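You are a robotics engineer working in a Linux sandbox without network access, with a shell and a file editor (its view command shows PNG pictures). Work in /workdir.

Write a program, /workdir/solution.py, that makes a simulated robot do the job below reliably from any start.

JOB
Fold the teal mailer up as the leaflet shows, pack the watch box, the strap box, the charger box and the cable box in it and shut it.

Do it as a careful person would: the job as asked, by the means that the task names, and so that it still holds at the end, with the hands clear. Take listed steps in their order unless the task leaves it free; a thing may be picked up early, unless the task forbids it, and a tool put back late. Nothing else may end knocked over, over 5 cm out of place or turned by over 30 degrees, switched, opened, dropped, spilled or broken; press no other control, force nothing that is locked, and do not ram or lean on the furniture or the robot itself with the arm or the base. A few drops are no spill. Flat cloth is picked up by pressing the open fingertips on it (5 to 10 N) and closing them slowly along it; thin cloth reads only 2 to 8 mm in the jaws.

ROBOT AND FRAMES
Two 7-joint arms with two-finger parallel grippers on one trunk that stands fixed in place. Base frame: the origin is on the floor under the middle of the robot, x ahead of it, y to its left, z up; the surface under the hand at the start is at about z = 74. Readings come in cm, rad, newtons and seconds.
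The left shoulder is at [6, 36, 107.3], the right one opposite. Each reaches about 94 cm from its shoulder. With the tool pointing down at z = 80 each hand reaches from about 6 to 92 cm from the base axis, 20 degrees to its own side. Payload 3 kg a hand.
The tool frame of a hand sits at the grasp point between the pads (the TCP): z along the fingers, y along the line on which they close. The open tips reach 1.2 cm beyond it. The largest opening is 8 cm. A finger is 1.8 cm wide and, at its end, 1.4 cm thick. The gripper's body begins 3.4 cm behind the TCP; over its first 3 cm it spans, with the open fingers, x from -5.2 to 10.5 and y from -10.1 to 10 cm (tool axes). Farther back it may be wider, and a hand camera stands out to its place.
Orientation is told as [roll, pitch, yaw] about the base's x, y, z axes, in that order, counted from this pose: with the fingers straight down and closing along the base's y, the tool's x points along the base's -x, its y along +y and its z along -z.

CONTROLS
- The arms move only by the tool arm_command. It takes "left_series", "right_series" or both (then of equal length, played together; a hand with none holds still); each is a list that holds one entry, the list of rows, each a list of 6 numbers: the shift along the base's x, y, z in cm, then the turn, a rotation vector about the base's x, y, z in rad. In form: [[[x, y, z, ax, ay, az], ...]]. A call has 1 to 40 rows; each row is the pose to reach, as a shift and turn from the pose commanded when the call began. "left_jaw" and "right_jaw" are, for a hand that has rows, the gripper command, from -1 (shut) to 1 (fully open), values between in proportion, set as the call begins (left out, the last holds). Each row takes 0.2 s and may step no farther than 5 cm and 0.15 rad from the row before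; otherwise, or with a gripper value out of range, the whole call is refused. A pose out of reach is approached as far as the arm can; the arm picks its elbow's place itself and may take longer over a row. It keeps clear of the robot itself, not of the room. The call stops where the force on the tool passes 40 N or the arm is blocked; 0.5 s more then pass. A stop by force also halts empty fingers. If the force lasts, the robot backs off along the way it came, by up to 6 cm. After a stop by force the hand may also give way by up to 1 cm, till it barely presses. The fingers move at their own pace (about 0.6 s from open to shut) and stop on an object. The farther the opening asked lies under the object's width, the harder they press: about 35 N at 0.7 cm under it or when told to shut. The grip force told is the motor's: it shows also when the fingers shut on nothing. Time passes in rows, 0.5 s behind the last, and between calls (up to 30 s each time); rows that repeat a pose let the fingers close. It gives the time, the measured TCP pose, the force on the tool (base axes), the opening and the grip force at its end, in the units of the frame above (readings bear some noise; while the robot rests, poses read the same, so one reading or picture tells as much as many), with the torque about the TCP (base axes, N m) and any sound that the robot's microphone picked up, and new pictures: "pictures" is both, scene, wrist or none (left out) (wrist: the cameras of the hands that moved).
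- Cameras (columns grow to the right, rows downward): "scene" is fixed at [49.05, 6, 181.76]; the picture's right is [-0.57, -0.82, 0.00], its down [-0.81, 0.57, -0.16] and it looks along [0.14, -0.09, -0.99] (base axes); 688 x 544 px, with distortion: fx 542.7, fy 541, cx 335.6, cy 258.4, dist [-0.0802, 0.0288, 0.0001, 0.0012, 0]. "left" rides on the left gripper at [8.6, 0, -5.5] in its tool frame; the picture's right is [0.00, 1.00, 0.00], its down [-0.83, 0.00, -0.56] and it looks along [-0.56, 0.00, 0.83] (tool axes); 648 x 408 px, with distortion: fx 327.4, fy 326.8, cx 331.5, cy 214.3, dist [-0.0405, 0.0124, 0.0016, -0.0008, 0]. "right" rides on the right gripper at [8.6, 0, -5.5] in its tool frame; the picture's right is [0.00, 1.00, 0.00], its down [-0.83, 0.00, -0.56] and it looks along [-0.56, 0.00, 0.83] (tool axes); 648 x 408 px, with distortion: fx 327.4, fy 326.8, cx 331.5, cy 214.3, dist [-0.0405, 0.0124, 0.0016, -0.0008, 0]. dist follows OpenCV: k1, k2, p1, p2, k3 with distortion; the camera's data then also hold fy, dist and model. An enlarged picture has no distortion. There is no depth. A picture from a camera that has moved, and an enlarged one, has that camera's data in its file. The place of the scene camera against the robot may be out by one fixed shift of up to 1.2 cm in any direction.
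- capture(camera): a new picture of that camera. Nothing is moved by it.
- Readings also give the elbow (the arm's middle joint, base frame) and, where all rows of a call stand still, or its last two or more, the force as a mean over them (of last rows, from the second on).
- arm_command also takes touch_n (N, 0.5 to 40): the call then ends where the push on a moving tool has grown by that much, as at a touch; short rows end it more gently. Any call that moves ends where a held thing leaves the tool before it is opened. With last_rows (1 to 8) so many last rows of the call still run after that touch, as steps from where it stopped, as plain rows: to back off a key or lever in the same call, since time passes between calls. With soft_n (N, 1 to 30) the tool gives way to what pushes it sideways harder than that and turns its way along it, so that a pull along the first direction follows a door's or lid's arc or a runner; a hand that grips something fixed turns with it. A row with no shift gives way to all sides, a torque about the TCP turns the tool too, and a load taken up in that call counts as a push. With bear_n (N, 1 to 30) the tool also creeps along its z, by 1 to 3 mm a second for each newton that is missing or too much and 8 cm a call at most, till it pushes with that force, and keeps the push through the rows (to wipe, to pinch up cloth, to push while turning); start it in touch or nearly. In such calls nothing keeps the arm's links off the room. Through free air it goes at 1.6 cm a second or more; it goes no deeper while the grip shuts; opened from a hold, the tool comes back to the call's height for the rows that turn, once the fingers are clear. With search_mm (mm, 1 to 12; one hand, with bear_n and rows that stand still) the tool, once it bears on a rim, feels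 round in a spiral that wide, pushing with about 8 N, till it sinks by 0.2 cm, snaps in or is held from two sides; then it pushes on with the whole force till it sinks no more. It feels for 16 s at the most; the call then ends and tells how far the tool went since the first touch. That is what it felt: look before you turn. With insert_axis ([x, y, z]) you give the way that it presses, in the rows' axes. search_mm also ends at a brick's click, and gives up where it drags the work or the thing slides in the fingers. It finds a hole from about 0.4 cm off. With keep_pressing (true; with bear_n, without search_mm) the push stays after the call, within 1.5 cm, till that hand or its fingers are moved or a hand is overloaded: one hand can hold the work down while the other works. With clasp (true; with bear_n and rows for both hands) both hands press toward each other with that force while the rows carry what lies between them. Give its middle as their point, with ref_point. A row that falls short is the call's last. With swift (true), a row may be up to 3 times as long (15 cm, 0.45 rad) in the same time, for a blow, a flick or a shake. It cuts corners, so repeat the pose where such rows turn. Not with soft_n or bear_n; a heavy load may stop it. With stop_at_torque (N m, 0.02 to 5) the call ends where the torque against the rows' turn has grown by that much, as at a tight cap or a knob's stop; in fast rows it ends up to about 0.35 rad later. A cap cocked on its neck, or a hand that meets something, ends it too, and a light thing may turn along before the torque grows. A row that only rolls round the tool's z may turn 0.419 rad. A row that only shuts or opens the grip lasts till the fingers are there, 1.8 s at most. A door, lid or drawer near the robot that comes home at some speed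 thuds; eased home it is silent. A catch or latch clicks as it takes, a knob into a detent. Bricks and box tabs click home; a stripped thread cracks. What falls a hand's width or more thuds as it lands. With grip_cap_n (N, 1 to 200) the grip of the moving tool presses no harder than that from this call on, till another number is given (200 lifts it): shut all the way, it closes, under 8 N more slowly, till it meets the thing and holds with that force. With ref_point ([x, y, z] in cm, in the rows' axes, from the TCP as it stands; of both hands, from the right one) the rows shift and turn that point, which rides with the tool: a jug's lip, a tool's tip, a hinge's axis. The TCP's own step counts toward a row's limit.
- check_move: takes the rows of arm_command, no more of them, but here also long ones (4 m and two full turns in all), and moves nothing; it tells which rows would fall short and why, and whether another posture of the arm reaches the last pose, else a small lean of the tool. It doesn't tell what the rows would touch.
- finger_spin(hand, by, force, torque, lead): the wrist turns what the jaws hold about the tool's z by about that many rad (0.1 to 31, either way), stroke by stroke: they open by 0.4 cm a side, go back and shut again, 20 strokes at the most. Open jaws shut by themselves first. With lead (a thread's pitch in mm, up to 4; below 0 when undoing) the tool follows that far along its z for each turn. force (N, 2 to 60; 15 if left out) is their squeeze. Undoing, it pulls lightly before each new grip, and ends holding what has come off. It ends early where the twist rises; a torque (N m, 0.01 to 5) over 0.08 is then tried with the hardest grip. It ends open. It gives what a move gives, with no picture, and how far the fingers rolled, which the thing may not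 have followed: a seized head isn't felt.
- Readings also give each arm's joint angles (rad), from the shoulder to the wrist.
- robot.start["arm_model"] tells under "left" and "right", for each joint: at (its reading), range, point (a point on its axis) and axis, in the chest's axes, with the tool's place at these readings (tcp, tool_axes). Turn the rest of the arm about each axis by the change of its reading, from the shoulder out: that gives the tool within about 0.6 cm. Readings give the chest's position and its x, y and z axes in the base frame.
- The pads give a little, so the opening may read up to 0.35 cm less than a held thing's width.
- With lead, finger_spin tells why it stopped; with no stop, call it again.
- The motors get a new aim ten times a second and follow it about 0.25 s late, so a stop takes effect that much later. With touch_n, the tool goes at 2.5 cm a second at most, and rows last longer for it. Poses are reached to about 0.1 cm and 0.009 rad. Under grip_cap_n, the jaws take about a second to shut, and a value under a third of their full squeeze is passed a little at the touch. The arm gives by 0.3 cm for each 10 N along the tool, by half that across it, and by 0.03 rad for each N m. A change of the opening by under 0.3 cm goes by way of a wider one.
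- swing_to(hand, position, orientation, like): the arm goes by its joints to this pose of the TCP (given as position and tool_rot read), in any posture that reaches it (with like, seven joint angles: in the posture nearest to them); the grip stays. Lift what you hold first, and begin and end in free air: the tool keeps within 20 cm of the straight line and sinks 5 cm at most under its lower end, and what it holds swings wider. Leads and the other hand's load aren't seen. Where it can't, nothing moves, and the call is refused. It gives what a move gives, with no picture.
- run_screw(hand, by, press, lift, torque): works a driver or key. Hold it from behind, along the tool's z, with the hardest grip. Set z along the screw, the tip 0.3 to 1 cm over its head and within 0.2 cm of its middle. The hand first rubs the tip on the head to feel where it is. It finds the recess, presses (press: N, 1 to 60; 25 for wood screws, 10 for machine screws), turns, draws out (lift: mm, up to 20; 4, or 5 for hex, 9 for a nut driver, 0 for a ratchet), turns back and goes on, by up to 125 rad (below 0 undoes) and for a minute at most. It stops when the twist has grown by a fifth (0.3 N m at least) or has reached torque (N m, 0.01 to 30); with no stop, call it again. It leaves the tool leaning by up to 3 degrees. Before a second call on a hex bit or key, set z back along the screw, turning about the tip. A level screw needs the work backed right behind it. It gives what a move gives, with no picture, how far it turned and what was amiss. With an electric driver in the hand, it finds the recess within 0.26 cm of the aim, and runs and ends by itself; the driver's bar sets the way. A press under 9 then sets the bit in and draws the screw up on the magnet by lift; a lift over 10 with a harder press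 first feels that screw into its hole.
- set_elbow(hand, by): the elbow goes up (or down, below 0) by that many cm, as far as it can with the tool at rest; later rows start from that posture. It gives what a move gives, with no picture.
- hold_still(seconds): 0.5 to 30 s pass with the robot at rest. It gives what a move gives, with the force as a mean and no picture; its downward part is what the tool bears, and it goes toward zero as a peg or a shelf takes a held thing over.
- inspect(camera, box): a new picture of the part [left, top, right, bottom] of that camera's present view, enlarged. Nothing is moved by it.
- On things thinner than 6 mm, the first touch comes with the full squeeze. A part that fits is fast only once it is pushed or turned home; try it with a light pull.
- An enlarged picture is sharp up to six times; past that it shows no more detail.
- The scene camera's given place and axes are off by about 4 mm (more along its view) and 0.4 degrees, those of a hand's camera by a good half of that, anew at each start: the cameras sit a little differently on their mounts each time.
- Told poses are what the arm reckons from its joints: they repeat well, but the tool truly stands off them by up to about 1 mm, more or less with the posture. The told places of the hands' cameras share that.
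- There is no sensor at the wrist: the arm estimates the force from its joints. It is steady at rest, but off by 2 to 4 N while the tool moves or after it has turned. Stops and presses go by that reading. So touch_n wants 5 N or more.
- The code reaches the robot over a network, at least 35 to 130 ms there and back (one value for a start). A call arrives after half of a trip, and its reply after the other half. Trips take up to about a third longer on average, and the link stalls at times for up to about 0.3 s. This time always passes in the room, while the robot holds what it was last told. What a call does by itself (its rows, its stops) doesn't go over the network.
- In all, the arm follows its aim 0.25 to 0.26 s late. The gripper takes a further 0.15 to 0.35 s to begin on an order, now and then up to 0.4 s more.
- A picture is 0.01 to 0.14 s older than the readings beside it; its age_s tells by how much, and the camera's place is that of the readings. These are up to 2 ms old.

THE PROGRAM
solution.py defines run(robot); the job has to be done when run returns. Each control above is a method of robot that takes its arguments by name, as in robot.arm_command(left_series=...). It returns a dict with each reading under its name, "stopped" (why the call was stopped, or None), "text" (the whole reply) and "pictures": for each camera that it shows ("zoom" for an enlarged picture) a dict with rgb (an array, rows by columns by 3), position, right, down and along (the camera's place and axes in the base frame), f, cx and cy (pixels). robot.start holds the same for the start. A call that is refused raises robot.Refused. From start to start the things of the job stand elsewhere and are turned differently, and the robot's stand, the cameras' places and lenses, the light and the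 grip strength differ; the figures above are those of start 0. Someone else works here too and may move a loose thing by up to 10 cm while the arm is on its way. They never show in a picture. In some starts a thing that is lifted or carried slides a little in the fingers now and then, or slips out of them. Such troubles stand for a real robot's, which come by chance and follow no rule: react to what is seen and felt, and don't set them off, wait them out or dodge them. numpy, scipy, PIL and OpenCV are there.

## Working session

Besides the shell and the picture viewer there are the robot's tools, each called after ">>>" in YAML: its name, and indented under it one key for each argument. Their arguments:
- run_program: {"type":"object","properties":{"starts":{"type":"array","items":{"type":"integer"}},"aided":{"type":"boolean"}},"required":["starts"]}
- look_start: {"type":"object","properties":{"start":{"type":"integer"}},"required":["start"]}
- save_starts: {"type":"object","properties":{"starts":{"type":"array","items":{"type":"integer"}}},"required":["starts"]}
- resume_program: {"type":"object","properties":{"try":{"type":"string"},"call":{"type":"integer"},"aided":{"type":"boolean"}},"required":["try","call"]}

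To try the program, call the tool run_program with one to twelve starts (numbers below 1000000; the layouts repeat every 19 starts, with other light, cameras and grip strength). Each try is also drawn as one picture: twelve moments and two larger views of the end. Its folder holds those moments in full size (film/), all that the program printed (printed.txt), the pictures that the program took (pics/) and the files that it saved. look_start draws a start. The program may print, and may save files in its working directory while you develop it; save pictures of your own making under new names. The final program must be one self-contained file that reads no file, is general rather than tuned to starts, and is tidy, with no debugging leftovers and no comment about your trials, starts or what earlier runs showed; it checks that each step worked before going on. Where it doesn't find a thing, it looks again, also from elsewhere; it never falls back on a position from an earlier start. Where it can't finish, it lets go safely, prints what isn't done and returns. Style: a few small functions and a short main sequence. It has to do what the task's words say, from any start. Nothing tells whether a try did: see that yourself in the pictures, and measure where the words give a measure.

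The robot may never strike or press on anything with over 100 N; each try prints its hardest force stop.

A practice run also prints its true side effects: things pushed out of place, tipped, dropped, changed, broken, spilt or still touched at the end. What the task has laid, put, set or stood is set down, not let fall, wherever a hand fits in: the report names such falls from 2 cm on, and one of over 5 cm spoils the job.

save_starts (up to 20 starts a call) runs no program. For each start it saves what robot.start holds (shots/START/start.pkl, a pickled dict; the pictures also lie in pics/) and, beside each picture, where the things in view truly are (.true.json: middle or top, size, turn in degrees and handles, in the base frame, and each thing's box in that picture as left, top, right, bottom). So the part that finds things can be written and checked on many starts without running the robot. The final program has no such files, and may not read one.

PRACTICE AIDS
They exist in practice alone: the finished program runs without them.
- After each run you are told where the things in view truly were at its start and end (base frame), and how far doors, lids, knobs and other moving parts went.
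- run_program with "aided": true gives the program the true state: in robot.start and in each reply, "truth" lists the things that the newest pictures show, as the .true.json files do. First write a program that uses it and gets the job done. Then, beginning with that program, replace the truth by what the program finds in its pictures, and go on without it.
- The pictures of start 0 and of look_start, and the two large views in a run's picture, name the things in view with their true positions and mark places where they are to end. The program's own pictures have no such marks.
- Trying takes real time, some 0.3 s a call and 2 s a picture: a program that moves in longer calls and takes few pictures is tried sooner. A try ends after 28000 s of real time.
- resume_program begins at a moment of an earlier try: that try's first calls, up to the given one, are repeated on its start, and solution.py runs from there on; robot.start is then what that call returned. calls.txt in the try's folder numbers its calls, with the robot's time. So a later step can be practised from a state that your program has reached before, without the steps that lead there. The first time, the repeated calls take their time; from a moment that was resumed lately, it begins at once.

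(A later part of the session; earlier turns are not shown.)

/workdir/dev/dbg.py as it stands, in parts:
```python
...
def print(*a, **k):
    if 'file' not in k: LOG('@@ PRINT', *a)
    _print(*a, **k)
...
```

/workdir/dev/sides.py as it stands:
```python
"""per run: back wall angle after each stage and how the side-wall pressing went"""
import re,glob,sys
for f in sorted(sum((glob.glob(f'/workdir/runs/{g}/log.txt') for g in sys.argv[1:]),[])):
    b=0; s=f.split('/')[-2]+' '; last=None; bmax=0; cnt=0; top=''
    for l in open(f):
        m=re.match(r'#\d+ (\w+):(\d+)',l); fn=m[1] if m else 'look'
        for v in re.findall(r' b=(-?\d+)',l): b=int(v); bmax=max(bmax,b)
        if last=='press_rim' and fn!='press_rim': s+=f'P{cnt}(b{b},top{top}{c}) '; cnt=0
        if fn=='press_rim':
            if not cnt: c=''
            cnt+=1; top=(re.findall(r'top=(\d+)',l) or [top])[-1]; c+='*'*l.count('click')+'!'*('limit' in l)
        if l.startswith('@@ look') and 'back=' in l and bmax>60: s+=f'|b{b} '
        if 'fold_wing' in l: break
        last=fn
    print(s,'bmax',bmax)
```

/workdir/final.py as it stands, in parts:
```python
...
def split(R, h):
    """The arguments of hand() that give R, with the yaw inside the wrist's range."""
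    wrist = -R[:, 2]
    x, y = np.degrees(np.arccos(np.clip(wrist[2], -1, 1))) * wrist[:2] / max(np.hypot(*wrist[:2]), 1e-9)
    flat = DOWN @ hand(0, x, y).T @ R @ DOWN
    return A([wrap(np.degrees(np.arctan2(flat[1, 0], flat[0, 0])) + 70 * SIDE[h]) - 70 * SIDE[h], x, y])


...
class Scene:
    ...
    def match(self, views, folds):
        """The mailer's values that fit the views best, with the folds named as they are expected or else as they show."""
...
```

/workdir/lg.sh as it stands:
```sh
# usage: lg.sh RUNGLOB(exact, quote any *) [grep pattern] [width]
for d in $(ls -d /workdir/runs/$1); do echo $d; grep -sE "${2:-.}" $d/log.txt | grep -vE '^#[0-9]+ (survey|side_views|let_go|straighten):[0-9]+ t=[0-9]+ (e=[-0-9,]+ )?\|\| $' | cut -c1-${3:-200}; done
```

>>> run_program:
  starts: [209,210,211,212,213,214,216,217,218,219,222,223]
  aided: true

```text
start 209: the program ran to its end; ended at 872 s after 363 calls; force stops 0; side effects: none; picture: runs/065_start209/film.png
truly, at the start (base frame, cm): teal mailer middle [60.5, 3.0, 74.1], turned -90.0 degrees; watch box middle [68.0, 39.3, 74.9], turned 104.0 degrees; teal mailer inside top [60.9, 3.0, 74.3], turned -90.0 degrees; strap box middle [69.9, 27.1, 74.8], turned 104.0 degrees; charger box middle [76.2, -34.9, 74.9], turned -120.0 degrees; cable box middle [55.4, -30.4, 74.8], turned 123.0 degrees; teal mailer left inner wall middle [60.5, 21.7, 74.1], turned to 0.0 degrees (shut 90.0, open 0.0); teal mailer left wall top middle [60.5, 18.5, 74.1], turned to 0.0 degrees (shut 90.0, open 0.0); teal mailer left outer wall middle [60.5, 15.3, 74.1], turned to -0.0 degrees (shut 90.0, open 0.0); teal mailer left front ear middle [52.1, 14.5, 74.1], turned to -0.0 degrees (shut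 90.0, open 0.0); teal mailer left back ear middle [68.9, 14.5, 74.1], turned to 0.0 degrees (shut 90.0, open 0.0); teal mailer right inner wall middle [60.5, -15.7, 74.1], turned to 0.0 degrees (shut 90.0, open 0.0); teal mailer right wall top middle [60.5, -12.5, 74.1], turned to 0.0 degrees (shut 90.0, open 0.0); teal mailer left lid wing middle [77.5, 13.3, 74.1], turned to 0.0 degrees (shut 90.0, open 0.0); teal mailer right front ear middle [52.1, -8.5, 74.1], turned to -0.0 degrees (shut 90.0, open 0.0); teal mailer right outer wall middle [60.5, -9.3, 74.1], turned to -0.0 degrees (shut 90.0, open 0.0)
truly, at the end (base frame, cm): 
truly, parts that move: teal mailer left inner wall turns from 90 (shut) to 0 (open) degrees: 0 at the start, 0 to 110.5 on the way, 91.4 at the end; teal mailer left wall top turns from 90 (shut) to 0 (open) degrees: 0 at the start, -0.4 to 88.7 on the way, 87.9 at the end; teal mailer left outer wall turns from 90 (shut) to 0 (open) degrees: -0 at the start, -0.6 to 90.5 on the way, 89.5 at the end; teal mailer left front ear turns from 90 (shut) to 0 (open) degrees: -0 at the start, -6.1 to 148 on the way, 89.5 at the end; teal mailer left back ear turns from 90 (shut) to 0 (open) degrees: 0 at the start, -21.2 to 124.6 on the way, 89.5 at the end; teal mailer right inner wall turns from 90 (shut) to 0 (open) degrees: 0 at the start, 0 to 107.9 on the way, 90.3 at the end; teal mailer right wall top turns from 90 (shut) to 0 (open) degrees: 0 at the start, -0.1 to 92.4 on the way, 89 at the end; teal mailer left lid wing turns from 90 (shut) to 0 (open) degrees: 0 at the start, 0 to 165.6 on the way, 97.6 at the end

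start 210: the program ran to its end; ended at 1007 s after 417 calls; force stops 0; side effects: none; picture: runs/065_start210/film.png
truly, at the start (base frame, cm): teal mailer middle [75.4, -15.6, 74.1], turned 114.0 degrees; watch box middle [53.4, 26.1, 74.9], turned 36.0 degrees; teal mailer inside top [75.1, -15.8, 74.3], turned 114.0 degrees; strap box middle [79.3, 29.6, 74.8], turned -173.0 degrees; charger box middle [64.2, -39.6, 74.9], turned -154.0 degrees; cable box middle [50.4, -33.1, 74.8], turned -70.0 degrees; teal mailer right inner wall middle [67.7, 1.4, 74.1], turned to 0.0 degrees (shut 90.0, open 0.0); teal mailer tuck flap middle [52.7, -25.9, 74.1], turned to -0.0 degrees (shut 90.0, open 0.0); teal mailer right wall top middle [69.0, -1.5, 74.1], turned to 0.0 degrees (shut 90.0, open 0.0); teal mailer lid middle [60.0, -22.6, 74.1], turned to -0.0 degrees (shut 90.0, open 0.0); teal mailer right outer wall middle [70.4, -4.5, 74.1], turned to -0.0 degrees (shut 90.0, open 0.0); teal mailer right front ear middle [78.4, -1.7, 74.1], turned to -0.0 degrees (shut 90.0, open 0.0); teal mailer right lid wing middle [55.6, -13.2, 74.1], turned to 0.0 degrees (shut 90.0, open 0.0); teal mailer right back ear middle [63.0, -8.6, 74.1], turned to 0.0 degrees (shut 90.0, open 0.0); teal mailer left lid wing middle [64.1, -32.1, 74.1], turned to 0.0 degrees (shut 90.0, open 0.0); teal mailer back wall middle [67.6, -19.2, 74.1], turned to -0.0 degrees (shut 90.0, open 0.0)
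truly, at the end (base frame, cm): teal mailer middle [58.5, 0.1, 74.1], turned -90.0 degrees
truly, parts that move: teal mailer right inner wall turns from 90 (shut) to 0 (open) degrees: 0 at the start, 0 to 108 on the way, 90.3 at the end; teal mailer tuck flap turns from 90 (shut) to 0 (open) degrees: -0 at the start, -0 to 105.4 on the way, 84.7 at the end; teal mailer right wall top turns from 90 (shut) to 0 (open) degrees: 0 at the start, -0.1 to 92.1 on the way, 89 at the end; teal mailer lid turns from 90 (shut) to 0 (open) degrees: -0 at the start, -97 to 94.5 on the way, 94.5 at the end; teal mailer right outer wall turns from 90 (shut) to 0 (open) degrees: -0 at the start, -0 to 90.5 on the way, 89.5 at the end; teal mailer right front ear turns from 90 (shut) to 0 (open) degrees: -0 at the start, -7.4 to 147 on the way, 89.5 at the end; teal mailer right lid wing turns from 90 (shut) to 0 (open) degrees: 0 at the start, 0 to 166.3 on the way, 93.9 at the end; teal mailer right back ear turns from 90 (shut) to 0 (open) degrees: 0 at the start, -24.5 to 126.6 on the way, 89.5 at the end

start 211: the program ran to its end; ended at 942 s after 385 calls; force stops 0; side effects: none; picture: runs/065_start211/film.png
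truly, at the start (base frame, cm): teal mailer middle [67.7, 0.0, 74.1], turned 30.0 degrees; watch box middle [70.5, 37.8, 74.9], turned 101.0 degrees; teal mailer inside top [67.5, 0.3, 74.3], turned 30.0 degrees; strap box middle [50.2, 34.4, 74.8], turned -108.0 degrees; charger box middle [80.3, -34.1, 74.9], turned 20.0 degrees; cable box middle [67.7, -18.0, 74.8], turned -72.0 degrees; teal mailer tuck flap middle [55.1, 21.5, 74.1], turned to -0.0 degrees (shut 90.0, open 0.0); teal mailer right lid wing middle [68.0, 19.9, 74.1], turned to 0.0 degrees (shut 90.0, open 0.0); teal mailer lid middle [59.1, 14.6, 74.1], turned to -0.0 degrees (shut 90.0, open 0.0); teal mailer right back ear middle [73.4, 13.0, 74.1], turned to 0.0 degrees (shut 90.0, open 0.0); teal mailer left lid wing middle [50.2, 9.5, 74.1], turned to 0.0 degrees (shut 90.0, open 0.0); teal mailer back wall middle [63.4, 7.4, 74.1], turned to -0.0 degrees (shut 90.0, open 0.0); teal mailer left front ear middle [62.0, -13.1, 74.1], turned to -0.0 degrees (shut 90.0, open 0.0); teal mailer left inner wall middle [51.5, -9.4, 74.1], turned to 0.0 degrees (shut 90.0, open 0.0); teal mailer left wall top middle [54.3, -7.8, 74.1], turned to 0.0 degrees (shut 90.0, open 0.0); teal mailer left outer wall middle [57.1, -6.2, 74.1], turned to -0.0 degrees (shut 90.0, open 0.0)
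truly, at the end (base frame, cm): teal mailer middle [58.3, 0.1, 74.1], turned -90.0 degrees
truly, parts that move: teal mailer tuck flap turns from 90 (shut) to 0 (open) degrees: -0 at the start, -0 to 110.3 on the way, 88.4 at the end; teal mailer right lid wing turns from 90 (shut) to 0 (open) degrees: 0 at the start, 0 to 172 on the way, 94.4 at the end; teal mailer lid turns from 90 (shut) to 0 (open) degrees: -0 at the start, -98 to 91.2 on the way, 91.2 at the end; teal mailer right back ear turns from 90 (shut) to 0 (open) degrees: 0 at the start, -17 to 128.1 on the way, 89.5 at the end; teal mailer left lid wing turns from 90 (shut) to 0 (open) degrees: 0 at the start, 0 to 169.3 on the way, 98.6 at the end; teal mailer back wall turns from 90 (shut) to 0 (open) degrees: -0 at the start, -0 to 143.9 on the way, 91.2 at the end; teal mailer left front ear turns from 90 (shut) to 0 (open) degrees: -0 at the start, -7.4 to 148.2 on the way, 89.5 at the end; teal mailer left inner wall turns from 90 (shut) to 0 (open) degrees: 0 at the start, 0 to 110.5 on the way, 91.4 at the end

start 212: the program ran to its end; ended at 1026 s after 422 calls; force stops 0; side effects: none; picture: runs/065_start212/film.png
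truly, at the start (base frame, cm): teal mailer middle [74.1, -6.5, 74.1], turned 100.0 degrees; watch box middle [60.7, 25.6, 74.9], turned 70.0 degrees; teal mailer inside top [73.7, -6.6, 74.3], turned 100.0 degrees; strap box middle [70.0, 31.3, 74.8], turned -112.0 degrees; charger box middle [75.8, -33.7, 74.9], turned 24.0 degrees; cable box middle [84.1, -39.2, 74.8], turned 142.0 degrees; teal mailer right back ear middle [63.9, 3.4, 74.1], turned to 0.0 degrees (shut 90.0, open 0.0); teal mailer right lid wing middle [55.6, 0.8, 74.1], turned to 0.0 degrees (shut 90.0, open 0.0); teal mailer right inner wall middle [71.0, 11.9, 74.1], turned to 0.0 degrees (shut 90.0, open 0.0); teal mailer right wall top middle [71.6, 8.8, 74.1], turned to 0.0 degrees (shut 90.0, open 0.0); teal mailer right outer wall middle [72.1, 5.6, 74.1], turned to -0.0 degrees (shut 90.0, open 0.0); teal mailer left lid wing middle [59.0, -19.5, 74.1], turned to 0.0 degrees (shut 90.0, open 0.0); teal mailer left back ear middle [67.7, -19.2, 74.1], turned to 0.0 degrees (shut 90.0, open 0.0); teal mailer lid middle [57.4, -9.3, 74.1], turned to -0.0 degrees (shut 90.0, open 0.0); teal mailer back wall middle [65.7, -7.9, 74.1], turned to -0.0 degrees (shut 90.0, open 0.0); teal mailer right front ear middle [80.5, 6.2, 74.1], turned to -0.0 degrees (shut 90.0, open 0.0)
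truly, at the end (base frame, cm): 
truly, parts that move: teal mailer right back ear turns from 90 (shut) to 0 (open) degrees: 0 at the start, -21.1 to 123.8 on the way, 89.5 at the end; teal mailer right lid wing turns from 90 (shut) to 0 (open) degrees: 0 at the start, 0 to 167.8 on the way, 93.3 at the end; teal mailer right inner wall turns from 90 (shut) to 0 (open) degrees: 0 at the start, 0 to 109.4 on the way, 90.7 at the end; teal mailer right wall top turns from 90 (shut) to 0 (open) degrees: 0 at the start, -0.1 to 91.4 on the way, 88.6 at the end; teal mailer right outer wall turns from 90 (shut) to 0 (open) degrees: -0 at the start, -0.1 to 90.5 on the way, 89.5 at the end; teal mailer left lid wing turns from 90 (shut) to 0 (open) degrees: 0 at the start, 0 to 165.2 on the way, 96.6 at the end; teal mailer left back ear turns from 90 (shut) to 0 (open) degrees: 0 at the start, -21.1 to 124.6 on the way, 89.5 at the end; teal mailer lid turns from 90 (shut) to 0 (open) degrees: -0 at the start, -96.1 to 94.3 on the way, 94.3 at the end

start 213: the program ran to its end; ended at 979 s after 411 calls; force stops 0; side effects: none; picture: runs/065_start213/film.png
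truly, at the start (base frame, cm): teal mailer middle [72.3, 1.0, 74.1], turned 67.0 degrees; watch box middle [61.9, 28.8, 74.9], turned 24.0 degrees; teal mailer inside top [72.0, 1.1, 74.3], turned 67.0 degrees; strap box middle [74.7, 29.5, 74.8], turned 74.0 degrees; charger box middle [51.6, -25.5, 74.9], turned -61.0 degrees; cable box middle [67.2, -30.9, 74.8], turned 176.0 degrees; teal mailer left inner wall middle [65.2, -16.3, 74.1], turned to 0.0 degrees (shut 90.0, open 0.0); teal mailer left wall top middle [66.4, -13.3, 74.1], turned to 0.0 degrees (shut 90.0, open 0.0); teal mailer left outer wall middle [67.6, -10.3, 74.1], turned to -0.0 degrees (shut 90.0, open 0.0); teal mailer left back ear middle [60.2, -6.4, 74.1], turned to 0.0 degrees (shut 90.0, open 0.0); teal mailer left front ear middle [75.7, -12.9, 74.1], turned to -0.0 degrees (shut 90.0, open 0.0); teal mailer right lid wing middle [60.6, 17.0, 74.1], turned to 0.0 degrees (shut 90.0, open 0.0); yellow lead middle [77.7, -43.2, 74.2]; teal mailer tuck flap middle [49.3, 10.6, 74.1], turned to -0.0 degrees (shut 90.0, open 0.0); teal mailer left lid wing middle [52.7, -2.0, 74.1], turned to 0.0 degrees (shut 90.0, open 0.0); teal mailer lid middle [56.7, 7.5, 74.1], turned to -0.0 degrees (shut 90.0, open 0.0)
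truly, at the end (base frame, cm): teal mailer middle [58.9, 0.0, 74.1], turned -90.0 degrees
truly, parts that move: teal mailer left inner wall turns from 90 (shut) to 0 (open) degrees: 0 at the start, 0 to 110.5 on the way, 90.3 at the end; teal mailer left wall top turns from 90 (shut) to 0 (open) degrees: 0 at the start, -0.4 to 89 on the way, 89 at the end; teal mailer left outer wall turns from 90 (shut) to 0 (open) degrees: -0 at the start, -0.7 to 90.5 on the way, 89.5 at the end; teal mailer left back ear turns from 90 (shut) to 0 (open) degrees: 0 at the start, -23.8 to 125.8 on the way, 89.5 at the end; teal mailer left front ear turns from 90 (shut) to 0 (open) degrees: -0 at the start, -5.4 to 146.4 on the way, 89.5 at the end; teal mailer right lid wing turns from 90 (shut) to 0 (open) degrees: 0 at the start, 0 to 164 on the way, 92.8 at the end; teal mailer tuck flap turns from 90 (shut) to 0 (open) degrees: -0 at the start, -0 to 112.7 on the way, 88.5 at the end; teal mailer left lid wing turns from 90 (shut) to 0 (open) degrees: 0 at the start, 0 to 166.1 on the way, 96.3 at the end

start 214: the program ran to its end; ended at 939 s after 377 calls; force stops 0; side effects: none; picture: runs/065_start214/film.png
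truly, at the start (base frame, cm): teal mailer middle [66.8, 10.4, 74.1], turned 179.0 degrees; watch box middle [63.0, 30.3, 74.9], turned 7.0 degrees; teal mailer inside top [66.8, 10.0, 74.3], turned 179.0 degrees; strap box middle [75.4, 29.3, 74.8], turned -129.0 degrees; charger box middle [74.2, -23.8, 74.9], turned -136.0 degrees; cable box middle [64.0, -34.7, 74.8], turned -154.0 degrees; teal mailer tuck flap middle [66.5, -14.5, 74.1], turned to -0.0 degrees (shut 90.0, open 0.0); teal mailer lid middle [66.6, -6.5, 74.1], turned to -0.0 degrees (shut 90.0, open 0.0); teal mailer right lid wing middle [56.3, -6.5, 74.1], turned to 0.0 degrees (shut 90.0, open 0.0); teal mailer left lid wing middle [76.9, -6.8, 74.1], turned to 0.0 degrees (shut 90.0, open 0.0); teal mailer back wall middle [66.7, 1.9, 74.1], turned to -0.0 degrees (shut 90.0, open 0.0); teal mailer front wall middle [67.0, 18.9, 74.1], turned to 0.0 degrees (shut 90.0, open 0.0); teal mailer right back ear middle [55.2, 2.2, 74.1], turned to 0.0 degrees (shut 90.0, open 0.0); teal mailer right front ear middle [55.5, 19.0, 74.1], turned to -0.0 degrees (shut 90.0, open 0.0); teal mailer left back ear middle [78.2, 1.8, 74.1], turned to 0.0 degrees (shut 90.0, open 0.0); teal mailer left front ear middle [78.5, 18.7, 74.1], turned to -0.0 degrees (shut 90.0, open 0.0)
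truly, at the end (base frame, cm): 
truly, parts that move: teal mailer tuck flap turns from 90 (shut) to 0 (open) degrees: -0 at the start, -0 to 115.1 on the way, 88.3 at the end; teal mailer lid turns from 90 (shut) to 0 (open) degrees: -0 at the start, -96.5 to 91.2 on the way, 91.2 at the end; teal mailer right lid wing turns from 90 (shut) to 0 (open) degrees: 0 at the start, 0 to 168.2 on the way, 93.7 at the end; teal mailer left lid wing turns from 90 (shut) to 0 (open) degrees: 0 at the start, 0 to 166.6 on the way, 98.1 at the end; teal mailer back wall turns from 90 (shut) to 0 (open) degrees: -0 at the start, -0 to 146.9 on the way, 91.2 at the end; teal mailer front wall turns from 90 (shut) to 0 (open) degrees: 0 at the start, -0.1 to 137.5 on the way, 89.1 at the end; teal mailer right back ear turns from 90 (shut) to 0 (open) degrees: 0 at the start, -24.9 to 125.4 on the way, 89.5 at the end; teal mailer right front ear turns from 90 (shut) to 0 (open) degrees: -0 at the start, -5.5 to 146 on the way, 89.5 at the end
park: a move was stopped (stopped in row 3 (left hand): the force on the tool changed by as much as was asked; the commanded pose now lies on the row's line, as far along as the tool got)

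start 216: the program ran to its end; ended at 1031 s after 424 calls; force stops 0; side effects: none; picture: runs/065_start216/film.png
truly, at the start (base frame, cm): teal mailer middle [60.5, -2.0, 74.1], turned -90.0 degrees; watch box middle [71.3, 37.6, 74.9], turned -13.0 degrees; teal mailer inside top [60.9, -2.0, 74.3], turned -90.0 degrees; strap box middle [61.7, 29.5, 74.8], turned -75.0 degrees; charger box middle [54.2, -35.3, 74.9], turned 171.0 degrees; cable box middle [61.4, -28.6, 74.8], turned 145.0 degrees; teal mailer right inner wall middle [60.5, -20.6, 74.1], turned to 0.0 degrees (shut 90.0, open 0.0); teal mailer right wall top middle [60.5, -17.5, 74.1], turned to 0.0 degrees (shut 90.0, open 0.0); teal mailer left inner wall middle [60.5, 16.7, 74.1], turned to 0.0 degrees (shut 90.0, open 0.0); teal mailer left wall top middle [60.5, 13.5, 74.1], turned to 0.0 degrees (shut 90.0, open 0.0); teal mailer right front ear middle [52.1, -13.5, 74.1], turned to -0.0 degrees (shut 90.0, open 0.0); teal mailer right outer wall middle [60.5, -14.2, 74.1], turned to -0.0 degrees (shut 90.0, open 0.0); teal mailer left front ear middle [52.1, 9.5, 74.1], turned to -0.0 degrees (shut 90.0, open 0.0); teal mailer left outer wall middle [60.5, 10.3, 74.1], turned to -0.0 degrees (shut 90.0, open 0.0); teal mailer right back ear middle [68.9, -13.5, 74.1], turned to 0.0 degrees (shut 90.0, open 0.0); teal mailer left back ear middle [68.9, 9.5, 74.1], turned to 0.0 degrees (shut 90.0, open 0.0)
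truly, at the end (base frame, cm): teal mailer middle [59.1, 0.1, 74.1], turned -90.0 degrees; watch box middle [62.2, 0.0, 75.2], turned -90.0 degrees; strap box middle [62.2, -0.1, 76.9], turned -93.0 degrees; charger box middle [57.2, 3.0, 75.2], turned 179.0 degrees; cable box middle [57.3, -2.8, 75.1], turned 89.0 degrees; teal mailer tuck flap middle [53.5, 0.2, 86.2], turned to 48.3 degrees (shut 90.0, open 0.0); teal mailer left lid wing middle [59.0, 8.1, 81.7], turned to 96.1 degrees (shut 90.0, open 0.0); teal mailer right lid wing middle [58.9, -7.9, 81.7], turned to 94.1 degrees (shut 90.0, open 0.0)
truly, parts that move: teal mailer right inner wall turns from 90 (shut) to 0 (open) degrees: 0 at the start, 0 to 108.9 on the way, 90.3 at the end; teal mailer right wall top turns from 90 (shut) to 0 (open) degrees: 0 at the start, -0.1 to 91.6 on the way, 88.7 at the end; teal mailer left inner wall turns from 90 (shut) to 0 (open) degrees: 0 at the start, 0 to 109.4 on the way, 91.2 at the end; teal mailer left wall top turns from 90 (shut) to 0 (open) degrees: 0 at the start, -0.5 to 89 on the way, 88.1 at the end; teal mailer right front ear turns from 90 (shut) to 0 (open) degrees: -0 at the start, -6.9 to 146.4 on the way, 89.5 at the end; teal mailer right outer wall turns from 90 (shut) to 0 (open) degrees: -0 at the start, -0 to 90.4 on the way, 89.5 at the end; teal mailer left front ear turns from 90 (shut) to 0 (open) degrees: -0 at the start, -6.9 to 144.3 on the way, 89.9 at the end; teal mailer left outer wall turns from 90 (shut) to 0 (open) degrees: -0 at the start, -0.7 to 90.5 on the way, 89.5 at the end
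Stopped, as shut_lid did not work. Not done: shutting the mailer.

start 217: the program ran to its end; ended at 888 s after 377 calls; force stops 0; side effects: none; picture: runs/065_start217/film.png
truly, at the start (base frame, cm): teal mailer middle [60.5, 3.0, 74.1], turned -90.0 degrees; watch box middle [56.1, 33.7, 74.9], turned 141.0 degrees; teal mailer inside top [60.9, 3.0, 74.3], turned -90.0 degrees; strap box middle [71.6, 31.5, 74.8], turned 23.0 degrees; charger box middle [58.0, -28.4, 74.9], turned 108.0 degrees; cable box middle [74.6, -17.4, 74.8], turned -106.0 degrees; teal mailer right inner wall middle [60.5, -15.7, 74.1], turned to 0.0 degrees (shut 90.0, open 0.0); teal mailer right wall top middle [60.5, -12.5, 74.1], turned to 0.0 degrees (shut 90.0, open 0.0); teal mailer right outer wall middle [60.5, -9.3, 74.1], turned to -0.0 degrees (shut 90.0, open 0.0); teal mailer right front ear middle [52.1, -8.5, 74.1], turned to -0.0 degrees (shut 90.0, open 0.0); teal mailer right back ear middle [68.9, -8.5, 74.1], turned to 0.0 degrees (shut 90.0, open 0.0); teal mailer left front ear middle [52.1, 14.5, 74.1], turned to -0.0 degrees (shut 90.0, open 0.0); teal mailer left inner wall middle [60.5, 21.7, 74.1], turned to 0.0 degrees (shut 90.0, open 0.0); teal mailer left wall top middle [60.5, 18.5, 74.1], turned to 0.0 degrees (shut 90.0, open 0.0); teal mailer left outer wall middle [60.5, 15.3, 74.1], turned to -0.0 degrees (shut 90.0, open 0.0); teal mailer right lid wing middle [77.5, -7.3, 74.1], turned to 0.0 degrees (shut 90.0, open 0.0)
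truly, at the end (base frame, cm): 
truly, parts that move: teal mailer right inner wall turns from 90 (shut) to 0 (open) degrees: 0 at the start, 0 to 108.6 on the way, 89.1 at the end; teal mailer right wall top turns from 90 (shut) to 0 (open) degrees: 0 at the start, -0.1 to 92.3 on the way, 90.2 at the end; teal mailer right outer wall turns from 90 (shut) to 0 (open) degrees: -0 at the start, -0 to 90.5 on the way, 89.5 at the end; teal mailer right front ear turns from 90 (shut) to 0 (open) degrees: -0 at the start, -7.4 to 145.6 on the way, 89.5 at the end; teal mailer right back ear turns from 90 (shut) to 0 (open) degrees: 0 at the start, -23.6 to 126.8 on the way, 89.5 at the end; teal mailer left front ear turns from 90 (shut) to 0 (open) degrees: -0 at the start, -7.4 to 148.8 on the way, 89.5 at the end; teal mailer left inner wall turns from 90 (shut) to 0 (open) degrees: 0 at the start, 0 to 109.6 on the way, 89.6 at the end; teal mailer left wall top turns from 90 (shut) to 0 (open) degrees: 0 at the start, -0.5 to 89.9 on the way, 89.7 at the end

start 218: the program ran to its end; ended at 953 s after 383 calls; force stops 0; side effects: none; picture: runs/065_start218/film.png
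truly, at the start (base frame, cm): teal mailer middle [74.4, 6.3, 74.1], turned 91.0 degrees; watch box middle [56.8, 37.7, 74.9], turned -68.0 degrees; teal mailer inside top [74.0, 6.3, 74.3], turned 91.0 degrees; strap box middle [75.1, 35.1, 74.8], turned -146.0 degrees; charger box middle [83.8, -20.7, 74.9], turned -105.0 degrees; cable box middle [74.6, -24.4, 74.8], turned -108.0 degrees; teal mailer right lid wing middle [57.2, 16.4, 74.1], turned to 0.0 degrees (shut 90.0, open 0.0); teal mailer right back ear middle [65.8, 17.7, 74.1], turned to 0.0 degrees (shut 90.0, open 0.0); teal mailer left lid wing middle [57.5, -4.3, 74.1], turned to 0.0 degrees (shut 90.0, open 0.0); teal mailer left back ear middle [66.2, -5.3, 74.1], turned to 0.0 degrees (shut 90.0, open 0.0); teal mailer right inner wall middle [74.2, 25.0, 74.1], turned to 0.0 degrees (shut 90.0, open 0.0); teal mailer tuck flap middle [49.5, 5.9, 74.1], turned to -0.0 degrees (shut 90.0, open 0.0); teal mailer right wall top middle [74.2, 21.8, 74.1], turned to 0.0 degrees (shut 90.0, open 0.0); teal mailer lid middle [57.5, 6.0, 74.1], turned to -0.0 degrees (shut 90.0, open 0.0); teal mailer left inner wall middle [74.7, -12.4, 74.1], turned to 0.0 degrees (shut 90.0, open 0.0); teal mailer left wall top middle [74.6, -9.2, 74.1], turned to 0.0 degrees (shut 90.0, open 0.0)
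truly, at the end (base frame, cm): teal mailer middle [58.8, -0.1, 74.1], turned -91.0 degrees
truly, parts that move: teal mailer right lid wing turns from 90 (shut) to 0 (open) degrees: 0 at the start, 0 to 164.8 on the way, 92.7 at the end; teal mailer right back ear turns from 90 (shut) to 0 (open) degrees: 0 at the start, -19.9 to 123.8 on the way, 89.5 at the end; teal mailer left lid wing turns from 90 (shut) to 0 (open) degrees: 0 at the start, 0 to 166.8 on the way, 98.3 at the end; teal mailer left back ear turns from 90 (shut) to 0 (open) degrees: 0 at the start, -19.9 to 126.3 on the way, 89.5 at the end; teal mailer right inner wall turns from 90 (shut) to 0 (open) degrees: 0 at the start, 0 to 110.3 on the way, 91.2 at the end; teal mailer tuck flap turns from 90 (shut) to 0 (open) degrees: -0 at the start, -0 to 108.2 on the way, 87.4 at the end; teal mailer right wall top turns from 90 (shut) to 0 (open) degrees: 0 at the start, -0.1 to 91.2 on the way, 88.1 at the end; teal mailer lid turns from 90 (shut) to 0 (open) degrees: -0 at the start, -96.3 to 92.1 on the way, 92 at the end

start 219: the program ran to its end; ended at 881 s after 364 calls; force stops 0; side effects: none; picture: runs/065_start219/film.png
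truly, at the start (base frame, cm): teal mailer middle [60.7, 5.1, 74.1], turned -95.0 degrees; watch box middle [78.6, 26.4, 74.9], turned 131.0 degrees; teal mailer inside top [61.1, 5.1, 74.3], turned -95.0 degrees; strap box middle [53.7, 38.2, 74.8], turned -109.0 degrees; charger box middle [50.7, -26.6, 74.9], turned 164.0 degrees; cable box middle [63.8, -27.5, 74.8], turned -93.0 degrees; teal mailer left front ear middle [53.4, 17.3, 74.1], turned to -0.0 degrees (shut 90.0, open 0.0); teal mailer left wall top middle [62.1, 20.5, 74.1], turned to 0.0 degrees (shut 90.0, open 0.0); teal mailer left outer wall middle [61.8, 17.3, 74.1], turned to -0.0 degrees (shut 90.0, open 0.0); teal mailer left inner wall middle [62.4, 23.7, 74.1], turned to 0.0 degrees (shut 90.0, open 0.0); teal mailer front wall middle [52.2, 5.9, 74.1], turned to 0.0 degrees (shut 90.0, open 0.0); teal mailer right inner wall middle [58.9, -13.5, 74.1], turned to 0.0 degrees (shut 90.0, open 0.0); teal mailer right wall top middle [59.2, -10.3, 74.1], turned to 0.0 degrees (shut 90.0, open 0.0); teal mailer left back ear middle [70.1, 15.8, 74.1], turned to 0.0 degrees (shut 90.0, open 0.0); teal mailer right outer wall middle [59.5, -7.1, 74.1], turned to -0.0 degrees (shut 90.0, open 0.0); teal mailer right front ear middle [51.2, -5.5, 74.1], turned to -0.0 degrees (shut 90.0, open 0.0)
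truly, at the end (base frame, cm): 
truly, parts that move: teal mailer left front ear turns from 90 (shut) to 0 (open) degrees: -0 at the start, -6.2 to 145.4 on the way, 89.5 at the end; teal mailer left wall top turns from 90 (shut) to 0 (open) degrees: 0 at the start, -0.6 to 88.6 on the way, 87.8 at the end; teal mailer left outer wall turns from 90 (shut) to 0 (open) degrees: -0 at the start, -0.8 to 90.5 on the way, 89.5 at the end; teal mailer left inner wall turns from 90 (shut) to 0 (open) degrees: 0 at the start, 0 to 109.7 on the way, 91.5 at the end; teal mailer front wall turns from 90 (shut) to 0 (open) degrees: 0 at the start, -0.1 to 137.8 on the way, 89 at the end; teal mailer right inner wall turns from 90 (shut) to 0 (open) degrees: 0 at the start, 0 to 109.3 on the way, 90.7 at the end; teal mailer right wall top turns from 90 (shut) to 0 (open) degrees: 0 at the start, -0.1 to 91.4 on the way, 88.6 at the end; teal mailer left back ear turns from 90 (shut) to 0 (open) degrees: 0 at the start, -22.8 to 124.4 on the way, 89.5 at the end

start 222: the program ran to its end; ended at 856 s after 347 calls; force stops 0; side effects: none; picture: runs/065_start222/film.png
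truly, at the start (base frame, cm): teal mailer middle [60.5, -2.0, 74.1], turned -90.0 degrees; watch box middle [64.2, 32.9, 74.9], turned 147.0 degrees; teal mailer inside top [60.9, -2.0, 74.3], turned -90.0 degrees; strap box middle [76.7, 32.0, 74.8], turned 120.0 degrees; charger box middle [56.7, -39.5, 74.9], turned 136.0 degrees; cable box middle [77.9, -34.1, 74.8], turned -60.0 degrees; teal mailer right inner wall middle [60.5, -20.7, 74.1], turned to 0.0 degrees (shut 90.0, open 0.0); teal mailer right wall top middle [60.5, -17.5, 74.1], turned to 0.0 degrees (shut 90.0, open 0.0); teal mailer right outer wall middle [60.5, -14.3, 74.1], turned to -0.0 degrees (shut 90.0, open 0.0); teal mailer right back ear middle [68.9, -13.5, 74.1], turned to 0.0 degrees (shut 90.0, open 0.0); teal mailer right front ear middle [52.1, -13.5, 74.1], turned to -0.0 degrees (shut 90.0, open 0.0); teal mailer right lid wing middle [77.5, -12.3, 74.1], turned to 0.0 degrees (shut 90.0, open 0.0); teal mailer left inner wall middle [60.5, 16.7, 74.1], turned to 0.0 degrees (shut 90.0, open 0.0); teal mailer back wall middle [69.1, -2.0, 74.1], turned to -0.0 degrees (shut 90.0, open 0.0); teal mailer left wall top middle [60.5, 13.5, 74.1], turned to 0.0 degrees (shut 90.0, open 0.0); teal mailer front wall middle [52.0, -2.0, 74.1], turned to 0.0 degrees (shut 90.0, open 0.0)
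truly, at the end (base frame, cm): teal mailer middle [58.1, 0.1, 74.1], turned -89.0 degrees
truly, parts that move: teal mailer right inner wall turns from 90 (shut) to 0 (open) degrees: 0 at the start, 0 to 108.2 on the way, 90.4 at the end; teal mailer right wall top turns from 90 (shut) to 0 (open) degrees: 0 at the start, -0.1 to 91.3 on the way, 88.9 at the end; teal mailer right outer wall turns from 90 (shut) to 0 (open) degrees: -0 at the start, -0 to 90.5 on the way, 89.5 at the end; teal mailer right back ear turns from 90 (shut) to 0 (open) degrees: 0 at the start, -22.8 to 125.1 on the way, 89.5 at the end; teal mailer right front ear turns from 90 (shut) to 0 (open) degrees: -0 at the start, -5.7 to 147.3 on the way, 89.5 at the end; teal mailer right lid wing turns from 90 (shut) to 0 (open) degrees: 0 at the start, 0 to 165.4 on the way, 93.3 at the end; teal mailer left inner wall turns from 90 (shut) to 0 (open) degrees: 0 at the start, 0 to 109.8 on the way, 90.9 at the end; teal mailer back wall turns from 90 (shut) to 0 (open) degrees: -0 at the start, -0 to 146.1 on the way, 91.3 at the end

start 223: the program ran to its end; ended at 893 s after 362 calls; force stops 1, the hardest at 40 N; side effects: none; picture: runs/065_start223/film.png
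truly, at the start (base frame, cm): teal mailer middle [60.5, 3.0, 74.1], turned -90.0 degrees; watch box middle [67.1, 38.4, 74.9], turned -37.0 degrees; teal mailer inside top [60.9, 3.0, 74.3], turned -90.0 degrees; strap box middle [76.8, 26.2, 74.8], turned -136.0 degrees; charger box middle [56.6, -24.2, 74.9], turned -111.0 degrees; cable box middle [78.9, -24.3, 74.8], turned 160.0 degrees; teal mailer left inner wall middle [60.5, 21.7, 74.1], turned to 0.0 degrees (shut 90.0, open 0.0); teal mailer left wall top middle [60.5, 18.5, 74.1], turned to 0.0 degrees (shut 90.0, open 0.0); teal mailer left front ear middle [52.1, 14.5, 74.1], turned to -0.0 degrees (shut 90.0, open 0.0); teal mailer left outer wall middle [60.5, 15.3, 74.1], turned to -0.0 degrees (shut 90.0, open 0.0); teal mailer left back ear middle [68.9, 14.5, 74.1], turned to 0.0 degrees (shut 90.0, open 0.0); teal mailer right inner wall middle [60.5, -15.7, 74.1], turned to 0.0 degrees (shut 90.0, open 0.0); teal mailer right wall top middle [60.5, -12.5, 74.1], turned to 0.0 degrees (shut 90.0, open 0.0); teal mailer front wall middle [52.0, 3.0, 74.1], turned to 0.0 degrees (shut 90.0, open 0.0); teal mailer right outer wall middle [60.5, -9.3, 74.1], turned to -0.0 degrees (shut 90.0, open 0.0); teal mailer right back ear middle [68.9, -8.5, 74.1], turned to 0.0 degrees (shut 90.0, open 0.0)
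truly, at the end (base frame, cm): teal mailer middle [57.8, 0.1, 74.1], turned -90.0 degrees
truly, parts that move: teal mailer left inner wall turns from 90 (shut) to 0 (open) degrees: 0 at the start, 0 to 110.8 on the way, 85.7 at the end; teal mailer left wall top turns from 90 (shut) to 0 (open) degrees: 0 at the start, -0.4 to 94.7 on the way, 93.5 at the end; teal mailer left front ear turns from 90 (shut) to 0 (open) degrees: -0 at the start, -6 to 148.3 on the way, 89.5 at the end; teal mailer left outer wall turns from 90 (shut) to 0 (open) degrees: -0 at the start, -0.7 to 90.5 on the way, 89.5 at the end; teal mailer left back ear turns from 90 (shut) to 0 (open) degrees: 0 at the start, -22.1 to 125.7 on the way, 89.5 at the end; teal mailer right inner wall turns from 90 (shut) to 0 (open) degrees: 0 at the start, 0 to 109.5 on the way, 90.6 at the end; teal mailer right wall top turns from 90 (shut) to 0 (open) degrees: 0 at the start, -0.1 to 91.4 on the way, 88.7 at the end; teal mailer front wall turns from 90 (shut) to 0 (open) degrees: 0 at the start, -0.1 to 137.7 on the way, 90 at the end
```

```bash
cd /workdir; cp final.py dev/good_065.py; sh lg.sh 065_start216 'shut_lid|bear_down|@@ look' 170 2>/dev/null | tail -48 | head -26; python3 dev/sides.py '065_*' | cut -c4-
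```

```text
#348 shut_lid:1018 t=836 L p=[0.36,9.92,8.38] F=[2,-3,2] w=5.99 || 
#349 bear_down:734 t=837 L p=[0.36,9.96,7.43] F=[2,-3,3] w=5.99 || 
#350 bear_down:735 t=839 L p=[0.36,9.88,7.33] F=[-1,-3,16] w=6.02 || 
#351 shut_lid:1020 t=844 R p=[20.39,-0.19,18.16] F=[-1,4,-2] w=4.4 || 
#352 shut_lid:1021 t=848 R p=[-0.83,-0.1,11.82] F=[-1,2,2] w=4.48 || tuck=113 lid=50 
#353 shut_lid:1022 t=849 R p=[-2.75,-0.12,8.96] F=[-2,4,1] w=4.48 || tuck=112 lid=70 
#354 shut_lid:1023 t=851 R p=[-6.27,0.0,10.71] F=[0,3,-1] w=7.99 || tuck=64 lid=65 
#355 shut_lid:1024 t=852 R p=[-6.85,-0.07,7.48] F=[-8,-1,21] w=7.88 || tuck=33 lid=87 
#356 shut_lid:1025 t=858 || teal=(59.1,0.1,z0.1,0) tuck=30 
#357 shut_lid:1026 t=860 R p=[-7.02,-0.09,14.5] F=[-1,3,-3] w=7.99 || tuck=48 lid=49 b=91 
@@ look26 #365 (59.1,0.1,-0.4) err=(0.02,0.01,-0.4) lid=49 flap=47 back=92 front=95 miss=0.01 1.2s
#366 shut_lid:1017 t=884 L p=[0.1,13.95,10.33] F=[2,-5,2] w=5.99 || 
#367 shut_lid:1018 t=886 L p=[0.08,9.96,8.54] F=[2,-4,3] w=5.99 || 
#368 bear_down:734 t=887 L p=[0.11,9.92,7.57] F=[1,-5,3] w=5.99 || 
#369 bear_down:735 t=889 L p=[0.12,9.89,7.32] F=[-1,-5,17] w=6.02 || 
#370 shut_lid:1020 t=894 R p=[20.17,-0.11,18.07] F=[-1,4,-2] w=4.37 || 
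#371 shut_lid:1021 t=898 R p=[-0.99,0.09,11.7] F=[-3,2,-1] w=4.4 || lid=65 
#372 shut_lid:1022 t=899 R p=[-2.93,0.08,8.88] F=[0,2,-2] w=4.37 || lid=86 
#373 shut_lid:1023 t=901 R p=[-6.42,0.04,10.6] F=[-1,4,-1] w=7.99 || tuck=53 lid=66 
#374 shut_lid:1024 t=903 R p=[-7.07,0.14,7.43] F=[-7,0,19] w=7.91 || tuck=37 lid=87 
#375 shut_lid:1025 t=908 || tuck=33 
#376 shut_lid:1026 t=911 R p=[-7.09,0.09,14.51] F=[-2,4,-3] w=7.99 || tuck=48 lid=50 
@@ look27 #385 (59.1,0.1,-0.3) err=(0.04,0.02,-0.3) lid=50 flap=46 back=92 front=95 miss=0.01 1.2s
#386 shut_lid:1017 t=936 L p=[0.09,14.01,10.27] F=[1,-4,2] w=5.99 || 
#387 shut_lid:1018 t=937 L p=[0.15,10.02,8.48] F=[0,-4,3] w=5.99 || 
#388 bear_down:734 t=938 L p=[0.17,10.05,7.5] F=[0,-3,2] w=5.99 || 
_start209 |b84 |b77 |b77 P12(b82,top79) P1(b82,top80**) P1(b84,top89) |b84 P1(b84,top89) P1(b84,top85**) P1(b84,top90) |b84  bmax 146
_start210 |b85 |b78 |b75 P9(b81,top73) P2(b83,top81**) P1(b83,top89) |b83 P1(b83,top89) P1(b83,top80**) P1(b83,top90) |b85  bmax 147
_start211 |b83 |b74 |b77 P14(b82,top80) P1(b82,top80**) P1(b84,top89) |b84 P1(b84,top89) P1(b84,top84**) P1(b84,top90) |b84  bmax 144
_start212 |b84 |b78 |b78 P13(b82,top81) P1(b83,top80**) P1(b83,top89) |b83 P1(b83,top89) P5(b83,top89) P8(b83,top89) P4(b83,top90**) P1(b83,top90) |b83  bmax 146
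_start213 |b85 |b78 |b78 P10(b83,top81) P1(b83,top80**) P1(b83,top89) |b83 P1(b83,top89) P1(b83,top87**) P1(b83,top90) |b85  bmax 146
_start214 |b85 |b78 |b78 P8(b82,top80) P1(b82,top80**) P1(b84,top89) |b84 P1(b84,top89) P1(b84,top83**) P1(b84,top90) |b84  bmax 147
_start216 |b84 |b78 |b75 P15(b84,top88) P1(b84,top82**) P1(b84,top89) |b84 P1(b84,top89) P1(b84,top84**) P1(b84,top90) |b84  bmax 146
_start217 |b84 |b75 |b78 P12(b82,top83) P1(b82,top81**) P1(b84,top89) |b84 P1(b84,top89) P2(b84,top92**) P1(b84,top92) |b84  bmax 146
_start218 |b84 |b77 |b75 P13(b82,top80) P1(b82,top80**) P1(b84,top89) |b84 P1(b84,top89) P1(b84,top83**) P1(b84,top90) |b84  bmax 145
_start219 |b84 |b78 |b78 P13(b82,top82) P1(b83,top81**) P1(b83,top89) |b83 P1(b83,top89) P1(b83,top84**) P1(b83,top89) |b83  bmax 146
_start222 |b84 |b78 |b75 P11(b81,top79) P1(b84,top82**) P1(b84,top89) |b84 P1(b84,top89) P1(b84,top84**) P1(b84,top89) |b84  bmax 146
_start223 |b84 |b78 |b78 P11(b82,top78) P1(b82,top80**) P1(b84,top89) |b84 P1(b84,top89) P1(b84,top82**!) P1(b84,top89) |b84  bmax 146
```

```bash
cd /workdir; cat > dev/shuts.py <<'E'
"""per run: flap/lid angles through the first shut_lid"""
import re,glob,sys
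for f in sorted(sum((glob.glob(f'/workdir/runs/{g}/log.txt') for g in sys.argv[1:]),[])):
    a={}; s=f.split('/')[-2][4:]+' '; n=0; err=''
    for l in open(f):
        a.update(re.findall(r'\b(tuck|lid|b|f)=(-?\d+)',l) if l[0]=='#' else [])
        if l.startswith('@@ look') and not n: err=(re.findall(r'err=\S+',l) or [''])[0]
        m=re.match(r'#\d+ shut_lid:\d+ t=\d+ R p=\[(.*?),.*?,(.*?)\] F=(\S+)',l)
        if m and n<5: n+=1; s+=f"[L{a.get('lid')} T{a.get('tuck')} b{a.get('b')}"+(f" {m[3]}" if n in (2,3) else '')+('!' if 'STOP' in l else '')+'] '
    if n: print(s,err,f"end L{a.get('lid')} T{a.get('tuck')} f{a.get('f')}")
E
python3 dev/shuts.py '061_*' '065_*'
```

```text
start196 [L-54 T60 b84] [L52 T110 b84 [2,-4,9]] [L71 T110 b84 [1,-2,8]] [L70 T101 b84] [L93 T86 b84]  err=(0.15,0.07,-0.0) end L93 T86 f90
start201 [L-55 T60 b84] [L50 T116 b84 [-3,-2,1]] [L69 T112 b84 [-1,-3,3]] [L66 T104 b84] [L91 T88 b84]  err=(0.07,-0.15,0.3) end L91 T88 f90
start202 [L-56 T60 b85] [L51 T109 b85 [2,0,6]] [L71 T106 b85 [4,0,3]] [L69 T102 b85] [L93 T86 b85]  err=(-0.07,-0.22,-0.5) end L93 T86 f90
start203 [L-54 T60 b84] [L50 T112 b84 [-3,1,1]] [L68 T112 b84 [-4,-3,3]] [L68 T102 b84] [L92 T87 b84]  err=(-0.03,-0.12,-0.6) end L92 T87 f90
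start205 [L-55 T60 b86] [L51 T109 b86 [-1,-1,3]] [L70 T109 b86 [0,-1,0]] [L68 T104 b86] [L91 T88 b86]  err=(0.05,0.04,-0.8) end L91 T88 f90
start206 [L-55 T60 b85] [L52 T110 b85 [0,3,0]] [L71 T108 b85 [2,1,-1]] [L71 T101 b85] [L94 T86 b85]  err=(0.15,0.12,0.4) end L94 T86 f90
start207 [L-55 T60 b84] [L51 T111 b84 [1,-1,3]] [L71 T111 b84 [1,-2,-2]] [L67 T103 b84] [L92 T88 b84]  err=(0.25,0.05,0.1) end L92 T88 f90
start208 [L-57 T60 b86] [L50 T111 b86 [0,2,3]] [L69 T110 b86 [2,2,3]] [L69 T103 b86] [L92 T88 b86]  err=(-0.07,-0.06,0.0) end L92 T88 f90
start209 [L-55 T60 b85] [L50 T109 b85 [-1,-1,5]] [L70 T108 b85 [2,-1,2]] [L70 T102 b85] [L92 T87 b85]  err=(-0.05,-0.07,0.0) end L92 T87 f90
start210 [L-54 T59 b84] [L53 T105 b84 [-1,1,8]] [L73 T103 b84 [1,0,4]] [L73 T100 b84] [L94 T85 b84]  err=(0.01,-0.18,0.3) end L94 T85 f90
start211 [L-55 T60 b85] [L50 T110 b85 [0,1,7]] [L70 T110 b85 [-2,4,4]] [L67 T104 b85] [L91 T88 b85]  err=(0.24,-0.13,-0.1) end L91 T88 f90
start212 [L-54 T60 b84] [L51 T107 b84 [1,0,2]] [L72 T105 b84 [1,1,0]] [L72 T100 b84] [L94 T85 b84]  err=(0.05,-0.00,-0.1) end L94 T85 f90
start213 [L-56 T60 b86] [L51 T112 b86 [0,4,4]] [L51 T112 b86 [-1,2,2]!] [L49 T112 b86!] [L69 T112 b86]  err=(0.12,-0.20,0.1) end L91 T88 f90
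start214 [L-54 T59 b84] [L53 T110 b84 [-2,2,5]] [L66 T115 b84 [2,-2,2]] [L66 T104 b84] [L91 T88 b84]  err=(0.03,-0.01,0.3) end L91 T88 f90
start216 [L-56 T60 b85] [L50 T113 b85 [-1,2,2]] [L70 T112 b85 [-2,4,1]] [L65 T64 b85] [L87 T33 b85]  err=(0.23,-0.08,-0.4) end L51 T48 f90
start217 [L-54 T59 b84] [L51 T109 b84 [1,0,4]] [L72 T107 b84 [3,-2,2]] [L72 T101 b84] [L93 T86 b84]  err=(0.08,-0.05,0.3) end L93 T86 f90
start218 [L-54 T59 b84] [L52 T108 b84 [-1,1,4]] [L70 T108 b84 [-1,1,1]] [L68 T103 b84] [L92 T87 b84]  err=(0.07,-0.24,-0.1) end L92 T87 f90
start219 [L-55 T60 b84] [L51 T109 b84 [0,-5,6]] [L71 T109 b84 [2,-5,4]] [L67 T104 b84] [L91 T88 b84]  err=(0.03,-0.07,-0.2) end L91 T88 f90
start222 [L-54 T59 b84] [L53 T107 b84 [-4,1,5]] [L71 T107 b84 [-2,1,2]] [L68 T104 b84] [L91 T88 b84]  err=(-0.06,-0.08,-0.4) end L91 T88 f90
start223 [L-55 T60 b85] [L52 T105 b85 [-5,0,6]] [L71 T105 b85 [-1,1,1]] [L71 T100 b85] [L94 T85 b85]  err=(-0.12,-0.14,-0.1) end L94 T85 f90
```

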